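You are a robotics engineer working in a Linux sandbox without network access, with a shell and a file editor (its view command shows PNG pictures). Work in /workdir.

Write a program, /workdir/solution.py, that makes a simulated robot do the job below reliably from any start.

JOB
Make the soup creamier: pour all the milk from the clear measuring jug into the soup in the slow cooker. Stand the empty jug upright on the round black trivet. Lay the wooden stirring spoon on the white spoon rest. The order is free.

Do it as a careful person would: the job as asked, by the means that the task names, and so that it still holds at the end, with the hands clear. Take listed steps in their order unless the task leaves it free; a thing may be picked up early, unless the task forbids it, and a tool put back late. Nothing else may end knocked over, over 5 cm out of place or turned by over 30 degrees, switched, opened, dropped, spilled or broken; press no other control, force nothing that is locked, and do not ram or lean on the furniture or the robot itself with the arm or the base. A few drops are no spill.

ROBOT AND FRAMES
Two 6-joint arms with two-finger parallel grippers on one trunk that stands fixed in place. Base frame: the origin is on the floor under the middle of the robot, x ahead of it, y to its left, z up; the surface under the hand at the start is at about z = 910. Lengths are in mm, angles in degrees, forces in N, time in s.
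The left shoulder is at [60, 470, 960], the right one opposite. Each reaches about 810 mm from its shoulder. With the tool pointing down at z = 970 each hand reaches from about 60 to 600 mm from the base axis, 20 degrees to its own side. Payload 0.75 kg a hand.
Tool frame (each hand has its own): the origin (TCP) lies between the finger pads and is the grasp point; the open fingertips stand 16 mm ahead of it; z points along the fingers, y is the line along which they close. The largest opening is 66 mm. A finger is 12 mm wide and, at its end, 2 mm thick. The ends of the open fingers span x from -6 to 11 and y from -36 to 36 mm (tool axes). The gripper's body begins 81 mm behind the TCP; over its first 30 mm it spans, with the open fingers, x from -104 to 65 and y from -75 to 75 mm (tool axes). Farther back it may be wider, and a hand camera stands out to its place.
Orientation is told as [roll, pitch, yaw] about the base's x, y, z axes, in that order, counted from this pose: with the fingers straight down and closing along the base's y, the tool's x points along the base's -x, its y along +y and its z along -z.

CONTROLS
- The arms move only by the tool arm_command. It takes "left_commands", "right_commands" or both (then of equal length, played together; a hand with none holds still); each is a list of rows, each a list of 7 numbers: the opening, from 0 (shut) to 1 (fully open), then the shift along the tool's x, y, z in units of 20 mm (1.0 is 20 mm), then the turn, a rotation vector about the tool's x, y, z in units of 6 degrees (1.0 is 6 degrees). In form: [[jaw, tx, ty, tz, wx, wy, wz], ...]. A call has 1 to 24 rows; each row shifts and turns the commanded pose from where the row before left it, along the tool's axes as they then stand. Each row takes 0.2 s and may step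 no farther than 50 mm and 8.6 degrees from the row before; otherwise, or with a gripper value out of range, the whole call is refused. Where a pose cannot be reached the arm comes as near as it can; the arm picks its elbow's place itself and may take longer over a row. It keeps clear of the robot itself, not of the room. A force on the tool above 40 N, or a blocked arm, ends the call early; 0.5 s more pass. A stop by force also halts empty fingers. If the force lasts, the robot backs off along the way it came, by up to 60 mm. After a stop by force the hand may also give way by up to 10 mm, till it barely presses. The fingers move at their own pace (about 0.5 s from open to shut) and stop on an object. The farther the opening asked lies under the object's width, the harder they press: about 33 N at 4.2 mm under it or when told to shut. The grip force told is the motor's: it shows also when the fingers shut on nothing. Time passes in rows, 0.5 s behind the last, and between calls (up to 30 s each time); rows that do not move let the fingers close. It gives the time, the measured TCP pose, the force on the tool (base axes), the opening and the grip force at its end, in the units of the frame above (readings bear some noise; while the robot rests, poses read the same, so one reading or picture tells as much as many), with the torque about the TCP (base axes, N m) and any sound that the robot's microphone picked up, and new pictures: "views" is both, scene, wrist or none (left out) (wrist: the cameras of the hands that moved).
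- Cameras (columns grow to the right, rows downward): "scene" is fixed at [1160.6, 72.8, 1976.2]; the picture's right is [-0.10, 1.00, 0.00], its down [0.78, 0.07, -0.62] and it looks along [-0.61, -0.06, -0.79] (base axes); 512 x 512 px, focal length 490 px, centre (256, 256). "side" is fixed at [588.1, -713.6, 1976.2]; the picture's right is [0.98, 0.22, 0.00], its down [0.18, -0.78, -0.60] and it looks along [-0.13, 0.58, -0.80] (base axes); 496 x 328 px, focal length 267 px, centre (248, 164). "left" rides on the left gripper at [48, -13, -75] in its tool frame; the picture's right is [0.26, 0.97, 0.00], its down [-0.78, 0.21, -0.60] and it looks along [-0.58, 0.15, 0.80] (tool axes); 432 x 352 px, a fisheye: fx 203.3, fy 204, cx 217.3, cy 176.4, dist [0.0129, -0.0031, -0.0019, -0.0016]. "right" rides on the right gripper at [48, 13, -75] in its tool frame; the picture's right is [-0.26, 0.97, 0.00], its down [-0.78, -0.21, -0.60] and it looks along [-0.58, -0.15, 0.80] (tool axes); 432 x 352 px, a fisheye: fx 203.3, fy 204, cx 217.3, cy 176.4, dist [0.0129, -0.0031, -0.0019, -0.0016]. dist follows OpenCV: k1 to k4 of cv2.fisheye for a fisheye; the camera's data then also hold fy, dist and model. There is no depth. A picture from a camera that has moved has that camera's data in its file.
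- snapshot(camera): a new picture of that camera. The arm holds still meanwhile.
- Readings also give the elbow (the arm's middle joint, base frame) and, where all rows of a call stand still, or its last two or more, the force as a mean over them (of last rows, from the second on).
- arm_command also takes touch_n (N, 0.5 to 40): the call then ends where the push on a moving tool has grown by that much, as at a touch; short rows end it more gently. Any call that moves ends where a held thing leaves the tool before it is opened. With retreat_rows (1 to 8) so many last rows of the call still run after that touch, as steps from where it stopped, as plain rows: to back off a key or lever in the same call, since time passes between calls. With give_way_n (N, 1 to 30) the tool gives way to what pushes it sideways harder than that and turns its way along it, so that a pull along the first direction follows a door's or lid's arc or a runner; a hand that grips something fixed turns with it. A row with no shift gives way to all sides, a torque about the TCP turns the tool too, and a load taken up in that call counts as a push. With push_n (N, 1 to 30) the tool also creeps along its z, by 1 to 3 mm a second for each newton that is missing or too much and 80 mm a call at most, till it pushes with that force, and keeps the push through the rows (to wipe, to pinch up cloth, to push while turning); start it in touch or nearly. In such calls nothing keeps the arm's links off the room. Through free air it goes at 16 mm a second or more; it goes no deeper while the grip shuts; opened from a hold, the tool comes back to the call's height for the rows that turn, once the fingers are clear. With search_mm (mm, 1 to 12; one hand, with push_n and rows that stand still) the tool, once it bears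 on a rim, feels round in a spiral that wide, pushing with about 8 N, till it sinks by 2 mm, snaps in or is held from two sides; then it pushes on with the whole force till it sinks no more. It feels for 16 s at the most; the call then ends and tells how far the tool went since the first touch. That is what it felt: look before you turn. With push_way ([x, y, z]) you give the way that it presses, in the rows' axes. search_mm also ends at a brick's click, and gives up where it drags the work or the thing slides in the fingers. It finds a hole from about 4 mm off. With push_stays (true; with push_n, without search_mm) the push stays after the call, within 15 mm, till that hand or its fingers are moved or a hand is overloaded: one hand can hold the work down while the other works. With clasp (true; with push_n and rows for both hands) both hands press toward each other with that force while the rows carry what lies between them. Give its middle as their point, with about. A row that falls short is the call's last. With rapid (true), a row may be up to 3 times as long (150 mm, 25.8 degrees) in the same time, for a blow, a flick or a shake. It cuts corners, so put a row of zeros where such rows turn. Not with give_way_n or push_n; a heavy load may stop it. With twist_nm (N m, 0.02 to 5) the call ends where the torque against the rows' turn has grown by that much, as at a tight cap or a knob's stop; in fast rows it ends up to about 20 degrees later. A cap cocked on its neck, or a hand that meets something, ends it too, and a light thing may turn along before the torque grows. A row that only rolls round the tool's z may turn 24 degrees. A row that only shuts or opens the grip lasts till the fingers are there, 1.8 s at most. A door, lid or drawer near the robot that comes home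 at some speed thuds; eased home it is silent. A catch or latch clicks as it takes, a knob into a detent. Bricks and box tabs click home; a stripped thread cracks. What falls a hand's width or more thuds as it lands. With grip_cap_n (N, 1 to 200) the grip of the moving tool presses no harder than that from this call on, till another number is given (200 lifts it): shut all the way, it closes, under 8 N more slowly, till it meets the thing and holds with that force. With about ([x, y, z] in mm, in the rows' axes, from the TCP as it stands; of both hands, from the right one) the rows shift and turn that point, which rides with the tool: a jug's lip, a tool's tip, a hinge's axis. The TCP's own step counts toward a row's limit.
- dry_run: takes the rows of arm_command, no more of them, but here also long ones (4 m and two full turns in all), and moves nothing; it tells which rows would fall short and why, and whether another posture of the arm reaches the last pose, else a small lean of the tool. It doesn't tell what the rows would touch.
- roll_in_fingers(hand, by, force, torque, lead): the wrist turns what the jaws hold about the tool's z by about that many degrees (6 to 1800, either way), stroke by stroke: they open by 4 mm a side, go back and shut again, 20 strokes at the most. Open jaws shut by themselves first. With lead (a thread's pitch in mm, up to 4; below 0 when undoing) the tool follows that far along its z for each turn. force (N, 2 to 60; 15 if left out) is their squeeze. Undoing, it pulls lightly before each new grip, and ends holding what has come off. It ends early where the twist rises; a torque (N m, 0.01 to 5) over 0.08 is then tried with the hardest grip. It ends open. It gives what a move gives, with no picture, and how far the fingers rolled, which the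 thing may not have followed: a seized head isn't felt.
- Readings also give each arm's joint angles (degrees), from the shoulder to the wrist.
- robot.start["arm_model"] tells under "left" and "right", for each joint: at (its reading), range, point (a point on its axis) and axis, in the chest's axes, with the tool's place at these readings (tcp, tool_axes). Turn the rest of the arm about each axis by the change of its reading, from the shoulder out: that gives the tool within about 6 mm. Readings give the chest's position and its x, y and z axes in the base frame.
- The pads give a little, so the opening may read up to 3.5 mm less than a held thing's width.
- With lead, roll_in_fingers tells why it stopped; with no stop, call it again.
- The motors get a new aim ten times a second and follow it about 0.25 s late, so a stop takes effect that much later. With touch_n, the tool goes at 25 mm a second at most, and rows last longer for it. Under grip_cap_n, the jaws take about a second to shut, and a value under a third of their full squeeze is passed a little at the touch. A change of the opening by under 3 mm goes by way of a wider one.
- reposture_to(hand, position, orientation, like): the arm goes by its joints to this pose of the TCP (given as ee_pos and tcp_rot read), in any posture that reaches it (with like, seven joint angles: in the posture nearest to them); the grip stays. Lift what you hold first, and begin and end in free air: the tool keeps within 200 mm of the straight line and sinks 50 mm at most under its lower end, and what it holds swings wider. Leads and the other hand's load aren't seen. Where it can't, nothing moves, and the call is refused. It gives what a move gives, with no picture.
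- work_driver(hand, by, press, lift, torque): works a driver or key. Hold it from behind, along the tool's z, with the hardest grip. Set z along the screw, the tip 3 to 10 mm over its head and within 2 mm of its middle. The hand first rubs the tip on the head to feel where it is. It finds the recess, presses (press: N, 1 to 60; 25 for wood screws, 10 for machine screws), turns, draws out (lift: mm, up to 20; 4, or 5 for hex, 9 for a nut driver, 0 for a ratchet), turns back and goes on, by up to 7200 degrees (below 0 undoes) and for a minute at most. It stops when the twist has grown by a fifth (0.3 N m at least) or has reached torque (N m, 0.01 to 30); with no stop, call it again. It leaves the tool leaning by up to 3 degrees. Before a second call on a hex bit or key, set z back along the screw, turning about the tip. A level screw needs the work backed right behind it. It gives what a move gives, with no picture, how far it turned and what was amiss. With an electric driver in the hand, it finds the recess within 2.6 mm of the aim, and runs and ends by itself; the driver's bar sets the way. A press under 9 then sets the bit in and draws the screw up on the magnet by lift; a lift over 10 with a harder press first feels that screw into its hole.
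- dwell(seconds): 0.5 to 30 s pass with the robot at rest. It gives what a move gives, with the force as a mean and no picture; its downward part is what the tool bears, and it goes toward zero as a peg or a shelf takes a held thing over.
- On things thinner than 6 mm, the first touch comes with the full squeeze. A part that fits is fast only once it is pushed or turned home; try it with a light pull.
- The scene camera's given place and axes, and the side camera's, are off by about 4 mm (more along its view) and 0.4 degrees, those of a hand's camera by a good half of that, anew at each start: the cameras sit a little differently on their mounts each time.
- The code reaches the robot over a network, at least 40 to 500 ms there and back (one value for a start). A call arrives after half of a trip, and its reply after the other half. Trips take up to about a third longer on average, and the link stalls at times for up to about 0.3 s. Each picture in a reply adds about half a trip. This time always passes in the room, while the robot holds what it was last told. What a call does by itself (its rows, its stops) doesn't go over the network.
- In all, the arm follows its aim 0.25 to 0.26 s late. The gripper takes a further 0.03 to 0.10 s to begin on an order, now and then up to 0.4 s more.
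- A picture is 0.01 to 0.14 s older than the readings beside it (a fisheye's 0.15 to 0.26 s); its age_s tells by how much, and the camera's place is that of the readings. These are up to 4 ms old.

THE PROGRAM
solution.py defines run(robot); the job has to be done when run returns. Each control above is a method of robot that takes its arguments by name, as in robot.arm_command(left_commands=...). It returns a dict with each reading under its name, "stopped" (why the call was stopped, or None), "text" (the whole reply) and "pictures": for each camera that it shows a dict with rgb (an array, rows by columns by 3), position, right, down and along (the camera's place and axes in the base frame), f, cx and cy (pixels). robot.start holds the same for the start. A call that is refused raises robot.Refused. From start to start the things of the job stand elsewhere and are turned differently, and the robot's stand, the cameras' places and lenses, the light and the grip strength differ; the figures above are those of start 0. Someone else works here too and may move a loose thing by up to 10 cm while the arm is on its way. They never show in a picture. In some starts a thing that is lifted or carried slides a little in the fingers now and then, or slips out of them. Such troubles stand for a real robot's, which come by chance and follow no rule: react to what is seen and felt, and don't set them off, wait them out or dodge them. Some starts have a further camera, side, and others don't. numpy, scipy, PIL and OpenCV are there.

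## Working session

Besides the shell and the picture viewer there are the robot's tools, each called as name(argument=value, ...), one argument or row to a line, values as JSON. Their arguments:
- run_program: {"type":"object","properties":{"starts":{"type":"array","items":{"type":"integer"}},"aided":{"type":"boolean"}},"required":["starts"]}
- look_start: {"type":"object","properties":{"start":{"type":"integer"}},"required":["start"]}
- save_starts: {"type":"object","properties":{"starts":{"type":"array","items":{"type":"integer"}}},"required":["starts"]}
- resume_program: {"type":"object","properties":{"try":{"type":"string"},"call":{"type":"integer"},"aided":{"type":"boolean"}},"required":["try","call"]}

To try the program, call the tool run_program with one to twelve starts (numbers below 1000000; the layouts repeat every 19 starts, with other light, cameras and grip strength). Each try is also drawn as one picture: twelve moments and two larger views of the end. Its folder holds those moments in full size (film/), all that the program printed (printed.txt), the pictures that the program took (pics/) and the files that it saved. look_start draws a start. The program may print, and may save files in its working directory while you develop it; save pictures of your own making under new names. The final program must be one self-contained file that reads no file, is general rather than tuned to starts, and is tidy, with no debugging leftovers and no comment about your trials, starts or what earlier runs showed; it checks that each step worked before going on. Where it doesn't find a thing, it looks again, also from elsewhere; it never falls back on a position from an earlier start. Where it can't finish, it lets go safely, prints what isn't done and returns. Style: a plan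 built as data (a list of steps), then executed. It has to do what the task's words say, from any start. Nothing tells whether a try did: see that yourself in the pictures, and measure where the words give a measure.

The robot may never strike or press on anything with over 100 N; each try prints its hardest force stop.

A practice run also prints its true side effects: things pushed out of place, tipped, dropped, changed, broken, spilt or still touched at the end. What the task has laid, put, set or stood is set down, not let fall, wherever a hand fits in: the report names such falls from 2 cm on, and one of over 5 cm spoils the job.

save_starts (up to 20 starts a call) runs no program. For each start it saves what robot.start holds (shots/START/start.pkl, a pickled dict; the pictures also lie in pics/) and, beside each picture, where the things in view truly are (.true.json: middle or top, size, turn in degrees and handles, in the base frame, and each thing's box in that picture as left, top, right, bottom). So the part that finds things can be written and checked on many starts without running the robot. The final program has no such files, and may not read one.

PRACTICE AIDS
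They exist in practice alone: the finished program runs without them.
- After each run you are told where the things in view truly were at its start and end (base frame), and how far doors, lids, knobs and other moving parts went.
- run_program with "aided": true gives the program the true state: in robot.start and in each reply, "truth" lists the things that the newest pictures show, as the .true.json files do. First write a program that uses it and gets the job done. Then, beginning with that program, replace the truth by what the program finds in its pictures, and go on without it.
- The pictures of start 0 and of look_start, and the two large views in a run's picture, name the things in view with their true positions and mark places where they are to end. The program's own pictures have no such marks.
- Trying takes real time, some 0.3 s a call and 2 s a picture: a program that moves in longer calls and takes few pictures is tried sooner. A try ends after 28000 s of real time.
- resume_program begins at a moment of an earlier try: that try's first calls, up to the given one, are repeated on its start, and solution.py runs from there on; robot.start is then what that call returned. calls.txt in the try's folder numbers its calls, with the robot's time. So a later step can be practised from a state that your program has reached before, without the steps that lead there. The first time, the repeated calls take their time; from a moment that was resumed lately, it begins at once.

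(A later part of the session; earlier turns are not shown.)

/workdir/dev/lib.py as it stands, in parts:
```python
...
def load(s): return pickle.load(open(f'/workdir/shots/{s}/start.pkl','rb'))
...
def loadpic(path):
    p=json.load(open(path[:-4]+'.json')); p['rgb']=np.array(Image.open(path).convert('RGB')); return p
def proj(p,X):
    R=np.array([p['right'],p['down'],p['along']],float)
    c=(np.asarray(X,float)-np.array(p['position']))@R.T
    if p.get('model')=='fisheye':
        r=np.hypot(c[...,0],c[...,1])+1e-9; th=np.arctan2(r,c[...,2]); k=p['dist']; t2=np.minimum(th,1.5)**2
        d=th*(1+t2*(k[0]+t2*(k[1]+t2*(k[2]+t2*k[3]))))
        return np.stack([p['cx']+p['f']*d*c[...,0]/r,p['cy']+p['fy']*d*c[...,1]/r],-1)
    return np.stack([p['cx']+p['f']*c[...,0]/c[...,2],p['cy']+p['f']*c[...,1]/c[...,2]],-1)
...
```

View /workdir/dev/c.png

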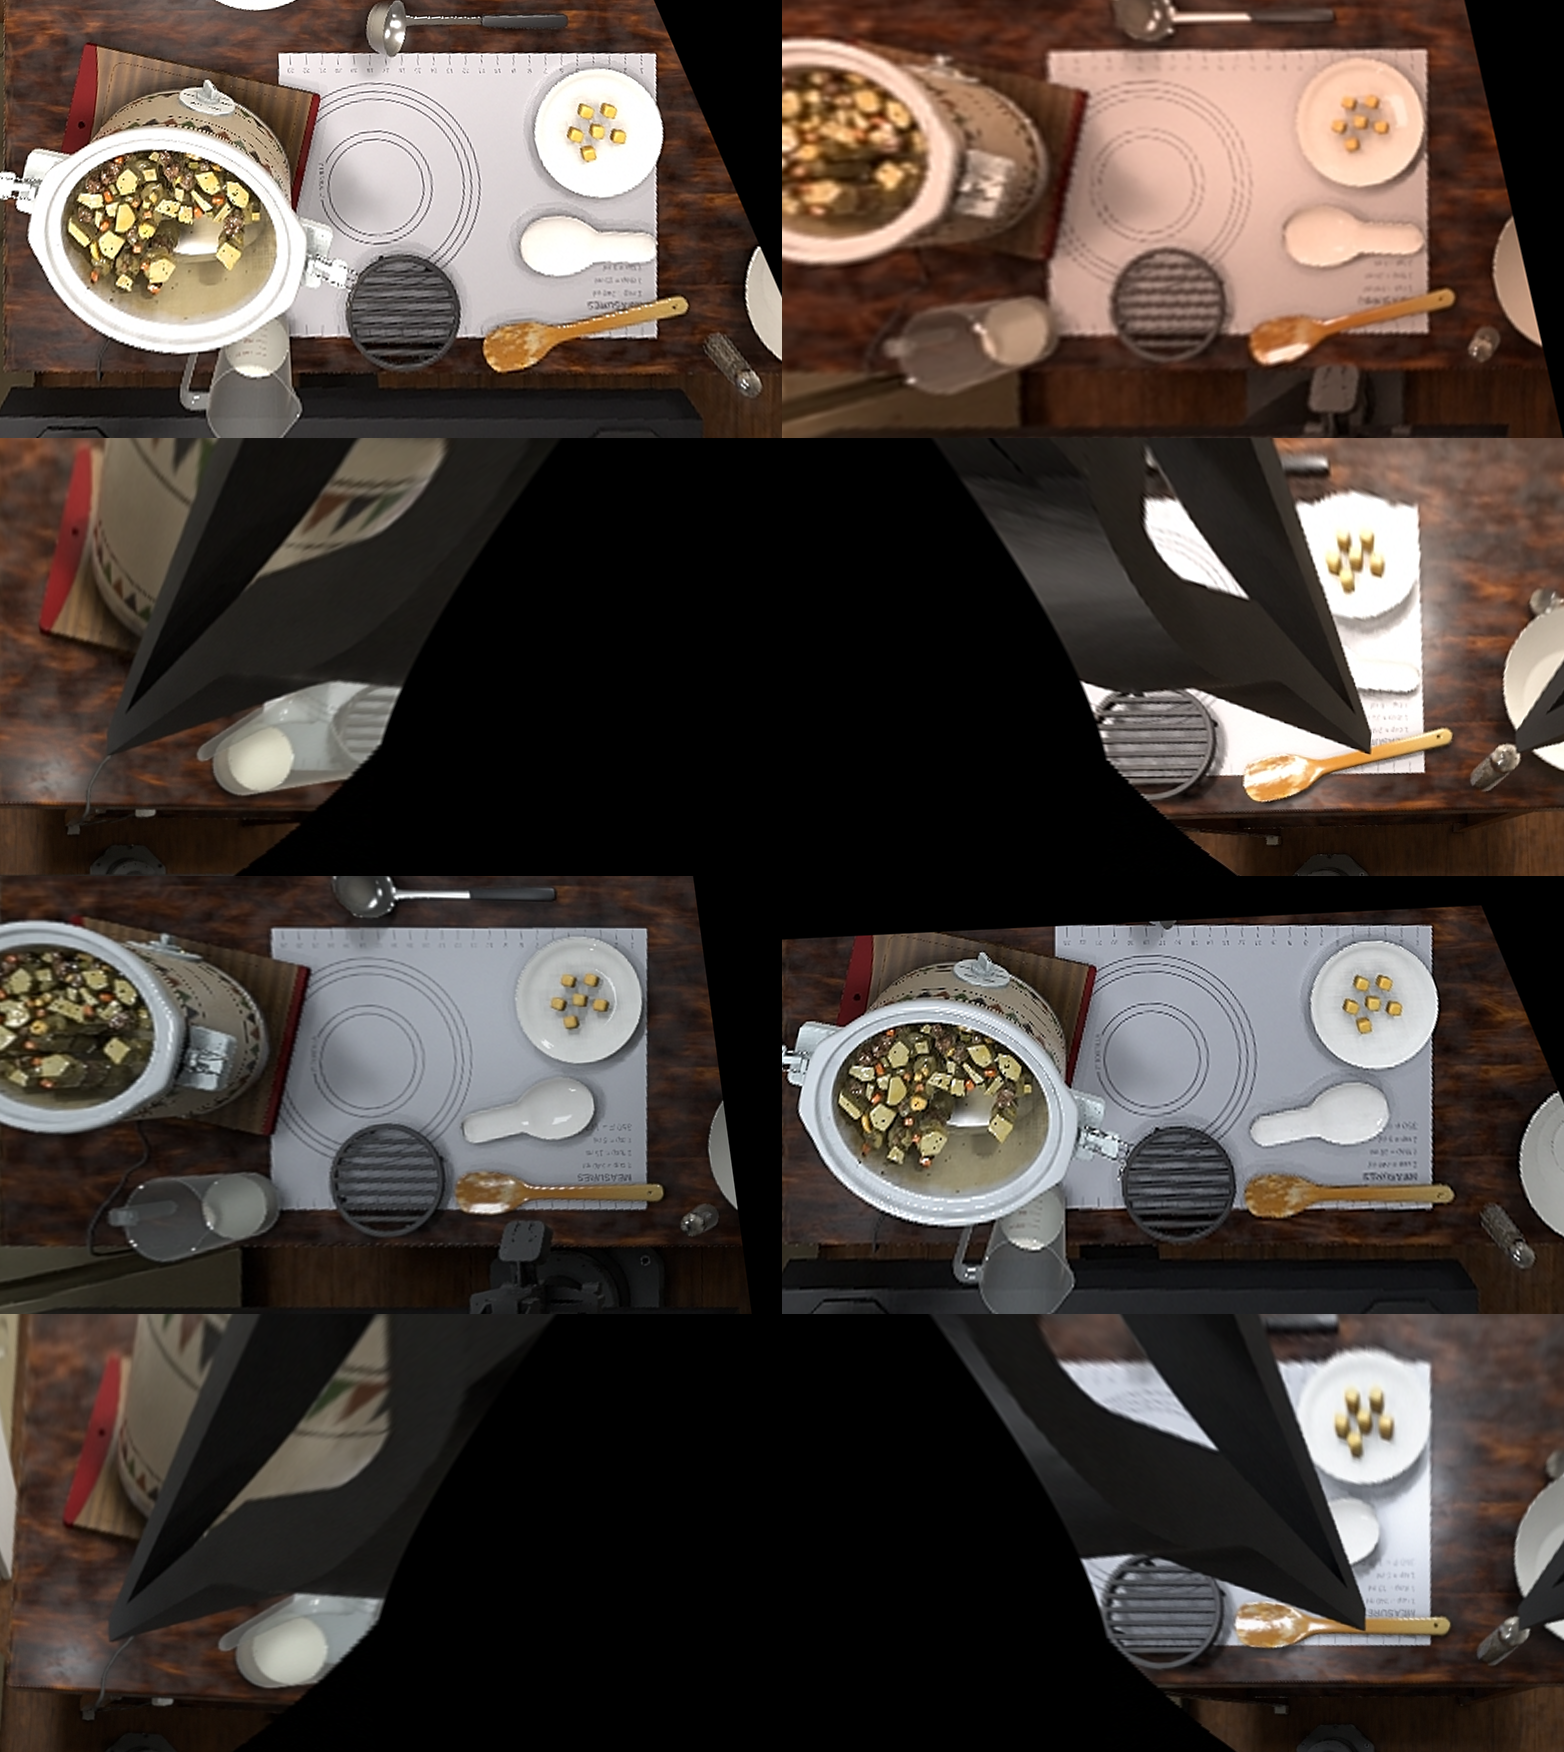

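```bash
cd /workdir; cat > dev/base.py <<'E'
import numpy as np, pickle, time
from scipy.spatial.transform import Rotation as Rot
DOWN=np.diag([-1.,1.,-1.])
def rot(axis,deg): return Rot.from_rotvec(np.radians(deg)*np.asarray(axis,float)/np.linalg.norm(axis)).as_matrix()
def RX(a): return rot([1,0,0],a)
def RY(a): return rot([0,1,0],a)
def RZ(a): return rot([0,0,1],a)
def frame(yaw,pitch,roll=0):
    "tool z heads at yaw, pitched down by pitch; roll 0: x down"
    return RZ(yaw)@RY(pitch-90)@DOWN@RZ(roll)
def rv(R): return np.degrees(Rot.from_matrix(R).as_rotvec())
def pose_of(r,h): return np.array(r[h+'_ee_pos'],float), Rot.from_euler('xyz',r[h+'_tcp_rot'],degrees=True).as_matrix()@DOWN
class Arm:
    def __init__(s,robot,h):
        s.robot=robot; s.h=h; s.r=robot.start; s.p,s.R=pose_of(s.r,h); s.jaw=1.0; s.log=[]
    def meas(s): return pose_of(s.r,s.h)
    def rows(s,way,mm=25,deg=6):
        rows=[]; p,R=s.p,s.R
        for P,Q in way:
            P=np.array(P,float); w=rv(R.T@Q); n=int(max(1,np.ceil(np.linalg.norm(P-p)/mm),np.ceil(np.linalg.norm(w)/deg)))
            d=(P-p)/n
            for i in range(n):
                rows.append([s.jaw,*(R.T@d/20),*(w/n/6)]); R=R@Rot.from_rotvec(np.radians(w/n)).as_matrix()
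            p=P
        return [[float(v) for v in r] for r in rows]
    def send(s,rows,**k):
        for i in range(0,len(rows),24):
            s.r=s.robot.arm_command(**{s.h+'_commands':rows[i:i+24]},**k)
            for r in rows[i:i+24]:
                s.p=s.p+s.R@np.array(r[1:4])*20; s.R=s.R@Rot.from_rotvec(np.radians(6*np.array(r[4:]))).as_matrix()
            if s.r['stopped']:
                print('STOPPED',s.r['stopped']); s.p,s.R=s.meas(); break
        return s.r
    def go(s,P,Q,mm=25,deg=6,**k): return s.send(s.rows([(P,Q)],mm,deg),**k)
    def settle(s,P,Q,n=2):
        for i in range(n):
            p,R=s.meas(); s.go(s.p+(P-p),Q@R.T@s.R)
    def hold(s,n=3,**k): return s.send([[s.jaw,0,0,0,0,0,0]]*n,**k)
    def show(s,tag=''):
        p,R=s.meas(); r=s.r;h=s.h
        print(tag,'t',r['time'],'p',p,'err',np.round(p-s.p,1),'rerr',np.round(rv(R@s.R.T),1),'F',r[h+'_force'],'T',r[h+'_torque'],'w',r[h+'_gripper_width'],r[h+'_gripper_force'],'q',r[h+'_joint angles'])
LOG=[]
def snap(robot,tag,cams):
    out={'tag':tag,'pics':{},'truth':{}}
    for c in cams:
        try: r=robot.snapshot(camera=c)
        except robot.Refused: continue
        out['pics'].update(r['pictures']); out['truth'][c]=r.get('truth'); out['r']={k:v for k,v in r.items() if k not in('pictures','truth')}
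    LOG.append(out); pickle.dump(LOG,open('log.pkl','wb')); return out
def things(t):
    if isinstance(t,dict): t=t['things']
    return {o['name']:o for o in t}
E
cat > dev/e1.py <<'E'
def run(robot):
    print(type(robot.start['truth']), str(robot.start['truth'])[:300])
    T=things(robot.start['truth'])
    H=np.array(T['measuring jug']['handles'][0])
    L=Arm(robot,'left')
    for i in range(3):
        L.hold(2); L.show('hold')
    print(L.r['text'])
    L.go([300,330,1200],frame(-30,90)); L.show('a'); snap(robot,'a',['left','scene'])
    print(LOG[-1]['r']['text'])
    L.hold(2); L.show('hold')
    L.go([330,200,1200],frame(-40,90)); L.show('b'); snap(robot,'b',['left'])
    L.go([300,260,1130],frame(-30,60)); L.show('c'); snap(robot,'c',['left'])
    L.go([300,260,1060],frame(-20,40)); L.show('d'); snap(robot,'d',['left'])
    L.go([300,245,1020],frame(0,25)); L.show('e'); snap(robot,'e',['left','scene','side'])
    for i in range(3):
        L.hold(2); L.show('hold')
    L.settle(np.array([300,245,1020.]),frame(0,25),1); L.show('e2')
    L.settle(np.array([300,245,1020.]),frame(0,25),1); L.show('e3'); snap(robot,'e3',['left'])
    L.go([280,200,1010],frame(0,15)); L.show('f'); snap(robot,'f',['left','scene','side'])
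    L.go([300,300,1050],frame(-40,30)); L.show('g'); snap(robot,'g',['left'])
    L.go([380,350,1030],frame(-90,25)); L.show('h'); snap(robot,'h',['left','scene','side'])
    print(robot.dry_run(left_commands=[[1,-10,0,0,0,0,0],[1,0,0,40,0,0,0]]))
E
cat dev/base.py dev/e1.py > solution.py
```

```text
(no output)
```

run_program(
  starts=[0],
  aided=true,
)

```text
start 0: the program ran to its end; ended at 35 s after 34 calls; force stops 0; side effects: none; picture: runs/002_start0/film.png
truly, at the start (base frame, mm): measuring jug middle [380.0, 165.0, 983.0], turned 90.0 degrees; stoneware crock middle [650.0, 250.0, 1055.0], turned 76.0 degrees; trivet middle [420.0, -80.0, 920.0], turned 90.0 degrees; wooden spoon middle [391.0, -369.0, 917.0], turned 104.0 degrees; spoon rest middle [526.0, -372.0, 925.0], turned 87.0 degrees; pepper shaker middle [360.0, -580.0, 954.0], turned 130.0 degrees; carrot piece middle [590.0, 351.0, 1094.0], turned 76.0 degrees; potato chunk middle [583.0, 311.0, 1093.0], turned 76.0 degrees; potato chunk middle [593.0, 349.0, 1072.0], turned 76.0 degrees; potato chunk middle [592.0, 311.0, 1072.0], turned 76.0 degrees; carrot piece middle [574.0, 273.0, 1093.0], turned 76.0 degrees; beef crumble middle [600.0, 313.0, 1094.0], turned 76.0 degrees; potato chunk middle [591.0, 311.0, 1040.0], turned 76.0 degrees; melting cheese piece middle [626.0, 348.0, 1097.0], turned 76.0 degrees; potato chunk middle [589.0, 275.0, 1072.0], turned 76.0 degrees; carrot piece middle [603.0, 285.0, 1094.0], turned 76.0 degrees
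truly, at the end (base frame, mm): measuring jug middle [380.0, 165.0, 983.0], turned 90.0 degrees; stoneware crock middle [650.0, 250.0, 1055.0], turned 76.0 degrees; trivet middle [420.0, -80.0, 920.0], turned 90.0 degrees; wooden spoon middle [391.0, -369.0, 917.0], turned 104.0 degrees; spoon rest middle [526.0, -372.0, 925.0], turned 87.0 degrees; slow cooker cord middle [348.0, 345.0, 822.0]; slow cooker plug middle [329.0, 260.0, 805.0], turned -90.0 degrees; pepper shaker middle [360.0, -580.0, 954.0], turned 130.0 degrees; carrot piece middle [574.0, 273.0, 1093.0], turned 76.0 degrees; potato chunk middle [583.0, 311.0, 1093.0], turned 76.0 degrees; potato chunk middle [591.0, 311.0, 1040.0], turned 76.0 degrees; beef chunk middle [588.0, 276.0, 1044.0], turned 76.0 degrees; potato chunk middle [590.0, 274.0, 1010.0], turned 76.0 degrees; potato chunk middle [592.0, 311.0, 1072.0], turned 76.0 degrees; potato chunk middle [589.0, 275.0, 1072.0], turned 76.0 degrees; carrot piece middle [590.0, 351.0, 1094.0], turned 76.0 degrees
reaches the last pose from here)', 'truth': [{'name': 'measuring jug', 'centre': [380.0, 165.0, 983.0], 'size': [173.0, 120.0, 145.0], 'yaw': 90.0, 'tilt': 1, 'foot_top_z': [909.0, 1056.0], 'handles': [[380.0, 245.0, 989.0]]}, {'name': 'stoneware crock', 'centre': [650.0, 250.0, 1055.0], 'size': [356.0, 281.0, 143.0], 'yaw': 76.0, 'tilt': 0, 'foot_top_z': [984.0, 1127.0], 'handles': [[608.0, 81.0, 1119.0], [692.0, 419.0, 1119.0]]}, {'name': 'trivet', 'centre': [420.0, -80.0, 920.0], 'size': [180.0, 180.0, 18.0], 'yaw': 90.0, 'tilt': 0, 'foot_top_z': [911.0, 929.0]}, {'name': 'wooden spoon', 'centre': [391.0, -369.0, 917.0], 'size': [329.0, 68.0, 12.0], 'yaw': 104.0, 'tilt': 2, 'foot_top_z': [910.0, 924.0]}, {'name': 'spoon rest', 'centre':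 [526.0, -372.0, 925.0], 'size': [218.0, 95.0, 28.0], 'yaw': 87.0, 'tilt': 12, 'foot_top_z': [901.0, 949.0]}, {'name': 'slow cooker cord', 'centre': [348.0, 345.0, 822.0], 'corners': [[293.0, 404.0, 872.0], [318.0, 259.0, 732.0], [520.0, 282.0, 955.0], [520.0, 282.0, 955.0]], 'top_z': 957.0}, {'name': 'slow cooker plug', 'centre': [329.0, 260.0, 805.0], 'size': [30.0, 34.0, 43.0], 'yaw': -90.0, 'tilt': 90, 'foot_top_z': [788.0, 822.0]}, {'name': 'pepper shaker', 'centre': [360.0, -580.0, 954.0], 'size': [42.0, 42.0, 88.0], 'yaw': 130.0, 'tilt': 0, 'foot_top_z': [910.0, 998.0]}, {'name': 'carrot piece', 'centre': [574.0, 273.0, 1093.0], 'size': [17.0, 11.0, 16.0], 'yaw': 76.0, 'tilt': 0, 'foot_top_z': [1085.0, 1101.0]}, {'name': 'potato chunk', 'centre': [583.0, 311.0, 1093.0], 'size': [22.0, 20.0, 16.0], 'yaw': 76.0, 'tilt': 0, 'foot_top_z': [1085.0, 1101.0]}, {'name': 'potato chunk', 'centre': [591.0, 311.0, 1040.0], 'size': [34.0, 32.0, 37.0], 'yaw': 76.0, 'tilt': 0, 'foot_top_z': [1022.0, 1059.0]}, {'name': 'beef chunk', 'centre': [588.0, 276.0, 1044.0], 'size': [34.0, 39.0, 31.0], 'yaw': 76.0, 'tilt': 0, 'foot_top_z': [1028.0, 1059.0]}, {'name': 'potato chunk', 'centre': [590.0, 274.0, 1010.0], 'size': [37.0, 39.0, 36.0], 'yaw': 76.0, 'tilt': 0, 'foot_top_z': [992.0, 1028.0]}, {'name': 'potato chunk', 'centre': [592.0, 311.0, 1072.0], 'size': [35.0, 36.0, 27.0], 'yaw': 76.0, 'tilt': 0, 'foot_top_z': [1059.0, 1085.0]}, {'name': 'potato chunk', 'centre': [589.0, 275.0, 1072.0], 'size': [39.0, 42.0, 26.0], 'yaw': 76.0, 'tilt': 0, 'foot_top_z': [1059.0, 1085.0]}, {'name': 'carrot piece', 'centre': [590.0, 351.0, 1094.0], 'size': [10.0, 10.0, 19.0], 'yaw': 76.0, 'tilt': 5, 'foot_top_z': [1083.0, 1104.0]}], 'pictures': {}}
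```

```bash
cd /workdir; ls runs/002_start0 runs/002_start0/*/ | head -80; cut -c1-600 runs/002_start0/printed.txt; head -5 runs/002_start0/calls.txt
```

```text
runs/002_start0:
calls.txt
film
film.png
log.pkl
pics
printed.txt
solution.py

runs/002_start0/film/:
00_0s.png
01_6s.png
02_7s.png
03_7s.png
04_13s.png
05_18s.png
06_24s.png
07_28s.png
08_33s.png
09_33s.png
10_34s.png
11_35s.png

runs/002_start0/pics/:
000_left.json
000_left.png
000_right.json
000_right.png
000_scene.json
000_scene.png
000_side.json
000_side.png
006_left.json
006_left.png
007_scene.json
007_scene.png
010_left.json
010_left.png
013_left.json
013_left.png
015_left.json
015_left.png
017_left.json
017_left.png
018_scene.json
018_scene.png
019_side.json
019_side.png
026_left.json
026_left.png
028_left.json
028_left.png
029_scene.json
029_scene.png
030_side.json
030_side.png
032_left.json
032_left.png
035_left.json
035_left.png
036_scene.json
036_scene.png
037_side.json
037_side.png
<class 'list'> [{'name': 'measuring jug', 'centre': [380.0, 165.0, 983.0], 'size': [173.0, 120.0, 145.0], 'yaw': 90.0, 'tilt': 1, 'foot_top_z': [909.0, 1056.0], 'handles': [[380.0, 245.0, 989.0]]}, {'name': 'stoneware crock', 'centre': [650.0, 250.0, 1055.0], 'size': [356.0, 281.0, 143.0], 'yaw': 76.0, 'tilt': 0, 
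hold t 1.1 p [ 300.6  470.6 1158.4] err [0. 0. 0.] rerr [0. 0. 0.] F [-1.0, 0.3, -1.5] T [-0.08, -0.25, -0.03] w 66.0 0.1 q [-0.1, -19.3, 0.0, 90.7, 0.0, 108.9, -0.2]
hold t 2.4 p [ 300.6  470.6 1158.4] err [0. 0. 0.] rerr [0. 0. 0.] F [0.2, 0.0, -2.0] T [-0.06, -0.22, -0.07] w 66.0 0.0 q [-0.1, -19.3, 0.0, 90.7, 0.0, 108.9, -0.2]
hold t 3.7 p [ 300.6  470.6 1158.4] err [0. 0. 0.] rerr [0. 0. 0.] F [-0.9, 1.0, -1.4] T [-0.08, -0.2, -0.03] w 66.0 0.0 q [-0.1, -19.3, 0.0, 90.7, 0.0, 108.9, -0.2]
time: 3.7
left_ee_pos: [300.6, 470.6, 1158.4]
left_tcp_rot: [0.0, 0.3, -0.1]
left_force: [-0.9, 1.0, -1.4]
left_mean force: [-0.58, 0.55, -1.17]
left_torque: [-0.08, -0.2, -0.03]
left_gripper_width: 66.0
left_gripper_force: 0.0
left_joint angles: [-0.1, -19.3, 0.0, 90.7, 0.0, 108.9, -0.2]
left_elbow: [19.7, 470.6, 1262.4]
right_ee_pos: [300.4, -469.9, 1158.5]
right_tcp_rot: [0.1, 0.3, 0.1]
right_force: [-0.7, -0.2, -1.4]
right_mean force: [-0.38, 0.46, -1.12]
right_torque: [-0.03, -0.22, 0.01]
right_gripper_width: 66.1
right_gripper_force: 0.1
right_joint angles: [0.0, -19.3, 0.0, 90.7, 0.1, 108.9, -0.1]
right_elbow: [17.9, -471.7, 1264.8]
left joints allow a turn about the tool's z of: [170.0, -170.0]
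chest position: [0.1, -0.1, 959.8]
chest axes: [[1.0, 0.0, 0.0], [0.0, 1.0, 0.0], [0.0, 0.0, 1.0]]
a t 5.8 p [ 298.7  328.9 1200.9] err [-1.3 -1.1  0.9] rerr [ 0.4 -0.1  0.4] F [-7.3, 4.7, -9.0] T [0.02, -0.11, 0.08] w 66.0 0.1 q [30.9, -9.4, 0.0, 72.6, -0.5, 116.9, 1.1]
taken
hold t 8.2 p [ 298.8  328.6 1201. ] err [-1.2 -1.4  1. ] rerr [ 0.3 -0.2  0.2] F [-3.9, 2.9, -2.5] T [0.25, 0.22, 0.1] w 66.0 0.0 q [31.0, -9.4, 0.0, 72.6, -0.5, 116.9, 0.9]
b t 10.3 p [ 329.2  200.4 1201.7] err [-0.8  0.4  1.7] rerr [ 0.3 -0.4  0.3] F [-12.3, 12.5, -16.8] T [-0.18, -0.33, 0.02] w 66.0 0.0 q [45.3, 13.9, 0.0, 42.9, -0.6, 123.2, 5.2]
c t 12.9 p [ 302.8  257.6 1126.8] err [ 2.8 -2.4 -3.2] rerr [1.3 0.7 0. ] F [9.1, -6.1, 7.7] T [0.2, 0.29, 0.04] w 66.0 0.0 q [46.4, -23.8, 0.0, 105.5, -8.9, 71.1, 17.0]
d t 15.1 p [ 302.1  258.2 1057.2] err [ 2.1 -1.8 -2.8] rerr [1.1 0.6 0.3] F [6.9, -8.9, 4.0] T [0.2, 0.18, 0.28] w 66.0 0.1 q [58.5, -30.9, 0.0, 132.4, -42.3, 45.6, 59.8]
e t 17.6 p [ 300.9  245.4 1022.3] err [0.9 0.4 2.3] rerr [-0.1 -0.3  0. ] F [1.6, 0.9, 4.9] T [-0.13, 0.25, -0.26] w 66.0 0.0 q [75.1, -15.4, 0.0, 137.5, -75.4, 65.1, 115.6]
hold t 20.5 p [ 300.9  245.3 1021.5] err [0.9 0.3 1.5] rerr [ 0.  -0.4  0. ] F [1.6, 2.0, 4.6] T [-0.09, 0.18, -0.23] w 66.0 0.0 q [75.2, -15.2, 0.0, 137.5, -75.5, 65.3, 115.9]
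hold t 21.8 p [ 300.8  245.4 1021.3] err [0.8 0.4 1.3] rerr [ 0.  -0.4  0.1] F [0.3, 2.8, 3.6] T [-0.09, 0.16, -0.22] w 66.0 0.0 q [75.2, -15.1, 0.0, 137.5, -75.5, 65.3, 115.9]
hold t 23.1 p [ 300.8  245.4 1021.2] err [0.8 0.4 1.2] rerr [ 0.1 -0.4  0.1] F [0.5, 2.1, 3.3] T [-0.08, 0.16, -0.19] w 66.0 0.2 q [75.2, -15.1, 0.0, 137.6, -75.5, 65.3, 115.9]
e2 t 24.1 p [ 300.6  245.7 1020.4] err [1.4 1.1 1.6] rerr [ 0.1 -0.7  0.2] F [-0.4, 3.4, 1.6] T [0.0, -0.08, -0.1] w 66.0 0.1 q [75.2, -15.1, 0.0, 137.6, -75.3, 65.3, 115.9]
e3 t 25.2 p [ 300.4  244.6 1019.1] err [1.8 0.7 0.7] rerr [ 0.2 -0.7  0.1] F [-2.2, -1.8, 1.5] T [0.18, -0.25, 0.33] w 66.0 0.0 q [75.2, -14.9, 0.0, 137.6, -75.3, 64.9, 115.9]
f t 27.0 p [ 282.1  205.7 1007.3] err [ 2.1  5.7 -2.7] rerr [0.4 0.2 0.1] F [0.5, 10.6, 0.5] T [-0.07, 0.34, -0.18] w 66.0 0.1 q [83.7, -2.7, 0.0, 135.2, -82.6, 75.3, 130.3]
g t 31.4 p [ 297.   291.2 1036.9] err [ -3.   -8.8 -13.1] rerr [ 0.9 -1.   3.9] F [2.9, -3.5, -4.2] T [0.32, 0.3, 0.1] w 66.0 0.1 q [39.5, -43.9, 0.0, 149.6, -14.8, 14.7, 14.9]
h t 33.0 p [ 298.3  291.4 1038.4] err [-81.7 -58.6   8.4] rerr [ 4.5  1.2 52.8] F [0.5, -1.4, -2.2] T [0.29, 0.33, -0.01] w 66.0 0.0 q [37.0, -43.9, 0.0, 149.6, -1.0, 13.7, 0.1]
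{'stopped': None, 'text': 'left hand would fall short: row 2 (row 2: the arm is stretched; short by 387.0 mm and 0.0 degrees; no clear posture reaches the last pose from here)', 'left hand would fall short': 'row 2 (row 2: the arm is stretched; short by 387.0 mm and 0.0 degrees; no clear posture reaches the last pose from here)', 'truth': [{'name': 'measuring jug', 'centre': [380.0, 165.0, 983.0], 'size': [173.0, 120.0, 145.0], 'yaw': 90.0, 'tilt': 1, 'foot_top_z': [909.0, 1056.0], 'handles': [[380.0, 245.0, 989.0]]}, {'name': 'stoneware crock', 'centre': [650.0, 250.0, 1055.0], 'size': [356.0
1 1.1 s arm_command
2 2.4 s arm_command
3 3.7 s arm_command
4 5.8 s arm_command
5 6.2 s snapshot
```

```bash
cd /workdir; cat > dev/mont.py <<'E'
import sys
from PIL import Image,ImageDraw
# usage: mont.py cols scale files...
cols=int(sys.argv[1]); sc=float(sys.argv[2]); fs=sys.argv[3:]
ims=[Image.open(f).convert('RGB') for f in fs]
ims=[i.resize((int(i.width*sc),int(i.height*sc)),Image.BICUBIC) for i in ims]
w=max(i.width for i in ims);h=max(i.height for i in ims)
W=Image.new('RGB',(w*cols,h*((len(ims)+cols-1)//cols)))
for k,i in enumerate(ims):
    ImageDraw.Draw(i).text((3,3),'/'.join(fs[k].split('/')[-3::2]),fill=(255,255,0)); W.paste(i,((k%cols)*w,(k//cols)*h))
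W.save('/workdir/dev/c.png')
E
P=runs/002_start0/pics; python3 dev/mont.py 3 1.3 $P/0{06,10,13,15,17,28,32,35}_left.png $P/030_side.png; python3 - <<'E'
import pickle
L=pickle.load(open('runs/002_start0/log.pkl','rb'))
print(L[0]['truth']['left'][:3]); print(L[0]['r'])
E
```

```text
[{'name': 'measuring jug', 'centre': [380.0, 165.0, 983.0], 'size': [173.0, 120.0, 145.0], 'yaw': 90.0, 'tilt': 1, 'foot_top_z': [909.0, 1056.0], 'handles': [[380.0, 245.0, 989.0]]}, {'name': 'stoneware crock', 'centre': [650.0, 250.0, 1055.0], 'size': [356.0, 281.0, 143.0], 'yaw': 76.0, 'tilt': 0, 'foot_top_z': [984.0, 1127.0], 'handles': [[608.0, 81.0, 1119.0], [692.0, 419.0, 1119.0]]}, {'name': 'trivet', 'centre': [420.0, -80.0, 920.0], 'size': [180.0, 180.0, 18.0], 'yaw': 90.0, 'tilt': 0, 'foot_top_z': [911.0, 929.0]}]
{'stopped': None, 'text': 'taken', 'taken': ''}
```

View /workdir/dev/c.png

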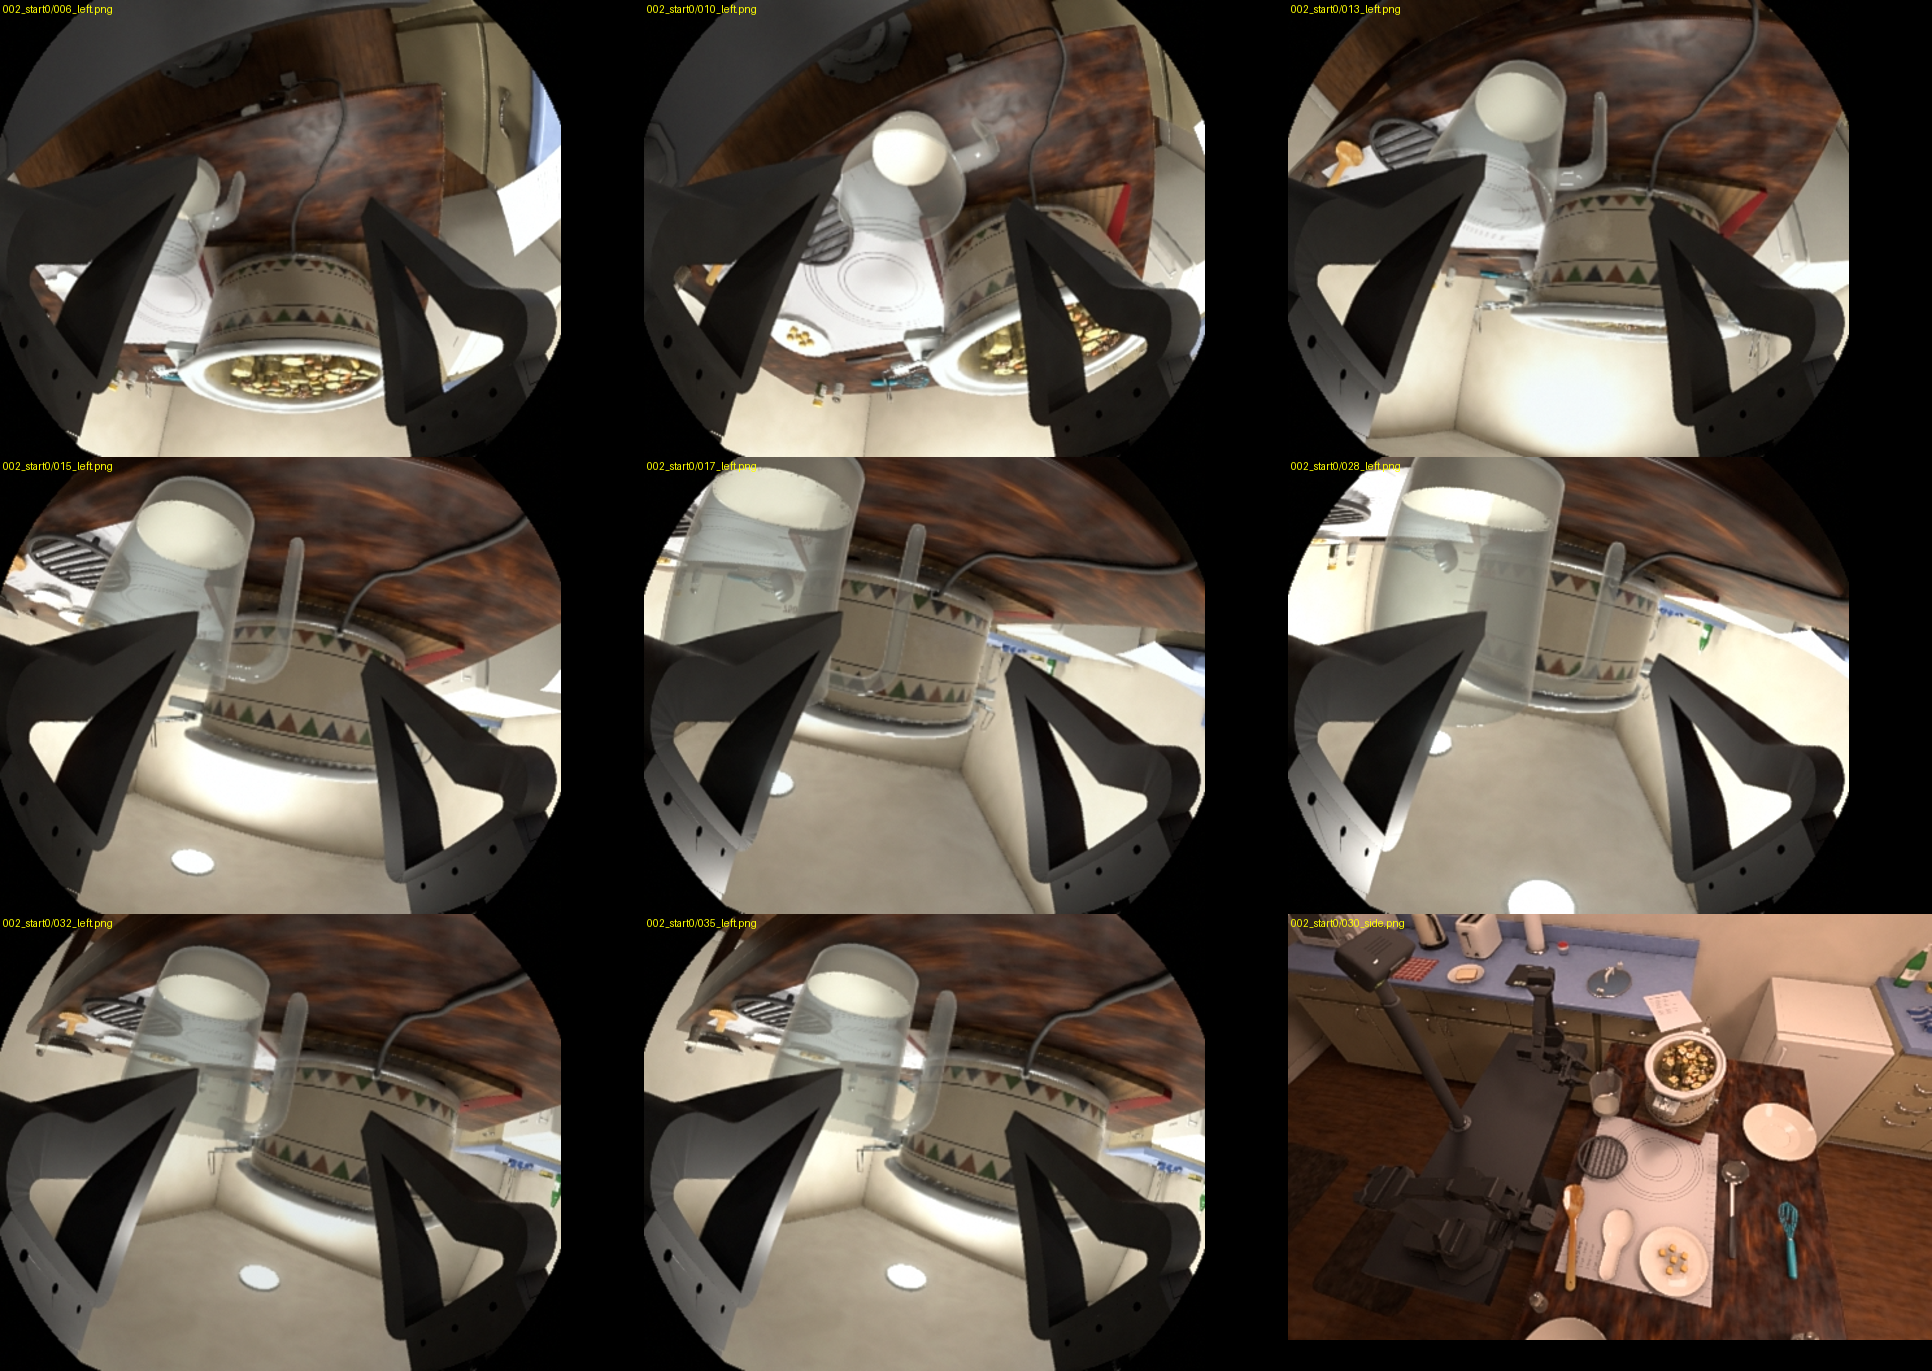

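```bash
cd /workdir; cat > dev/jugfit0.py <<'E'
from lib import *
from scipy.optimize import least_squares
import sys
P0=dict(r0=50,r1=60,h=145,zm=30,rm=50,hu=95,ht=8,hw=20,zb=35,zt=132,sp=14,rc=15)
def curves(P,cam):
    a=np.radians(np.arange(0,361,6.))
    circ=lambda r,z:np.c_[r*np.cos(a),r*np.sin(a),a*0+z]
    sp=P['sp']*np.exp(-((a-np.pi)/0.35)**2)
    C=[circ(P['r0'],0),circ(P['r1']+sp,P['h']),circ(P['rm'],P['zm'])]
    b=np.arctan2(cam[1],cam[0]); d=np.hypot(cam[0],cam[1]); rc=P['r0']+(P['r1']-P['r0'])*cam[2]/P['h']
    t=np.linspace(0,1,12)
    for s in(-1,1):
        g=b+s*np.arccos(np.clip(rc/d,-1,1)); r=P['r0']+(P['r1']-P['r0'])*t
        C.append(np.c_[r*np.cos(g),r*np.sin(g),t*P['h']])
    for w in(-1,1):
        for o in(-1,1):
            R=P['rc']+o*P['ht']/2; g=np.linspace(0,np.pi/2,6)
            pts=np.r_[np.c_[t*0+P['hu']+o*P['ht']/2,P['zb']+t*(P['zt']-P['rc']-P['zb'])],np.c_[P['hu']-P['rc']+R*np.cos(g),P['zt']-P['rc']+R*np.sin(g)],[[59,P['zt']+o*P['ht']/2]]]
            C.append(np.c_[pts[:,0],pts[:,0]*0+w*P['hw']/2,pts[:,1]])
    return C
def draw(p,P,c,yaw,S=3):
    R=Rot.from_euler('z',yaw,degrees=True).as_matrix()
    im=cv2.resize(p['rgb'],None,fx=S,fy=S,interpolation=cv2.INTER_CUBIC)
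    al=[]
    for C in curves(P,R.T@(np.array(p['position'])-c)):
        uv=(proj(p,C@R.T+c)+0.5)*S-.5; al.append(uv)
        cv2.polylines(im,[np.int32(uv*8)],False,(255,0,0),1,cv2.LINE_AA,3)
    al=np.vstack(al); m=((al.min(0)+al.max(0))/2).astype(int)
    return np.array(Image.fromarray(im).crop((m[0]-330,m[1]-330,m[0]+330,m[1]+330)))
if __name__=='__main__':
    o=[draw(loadpic(f'../runs/002_start0/pics/{n:03d}_left.png'),P0,np.array([380,152,910.]),90) for n in(10,13,15,17,28,32)]
    Image.fromarray(np.vstack([np.hstack(o[:3]),np.hstack(o[3:])])).save('c.png')
E
cd dev; python3 jugfit0.py
```

```text
(no output)
```

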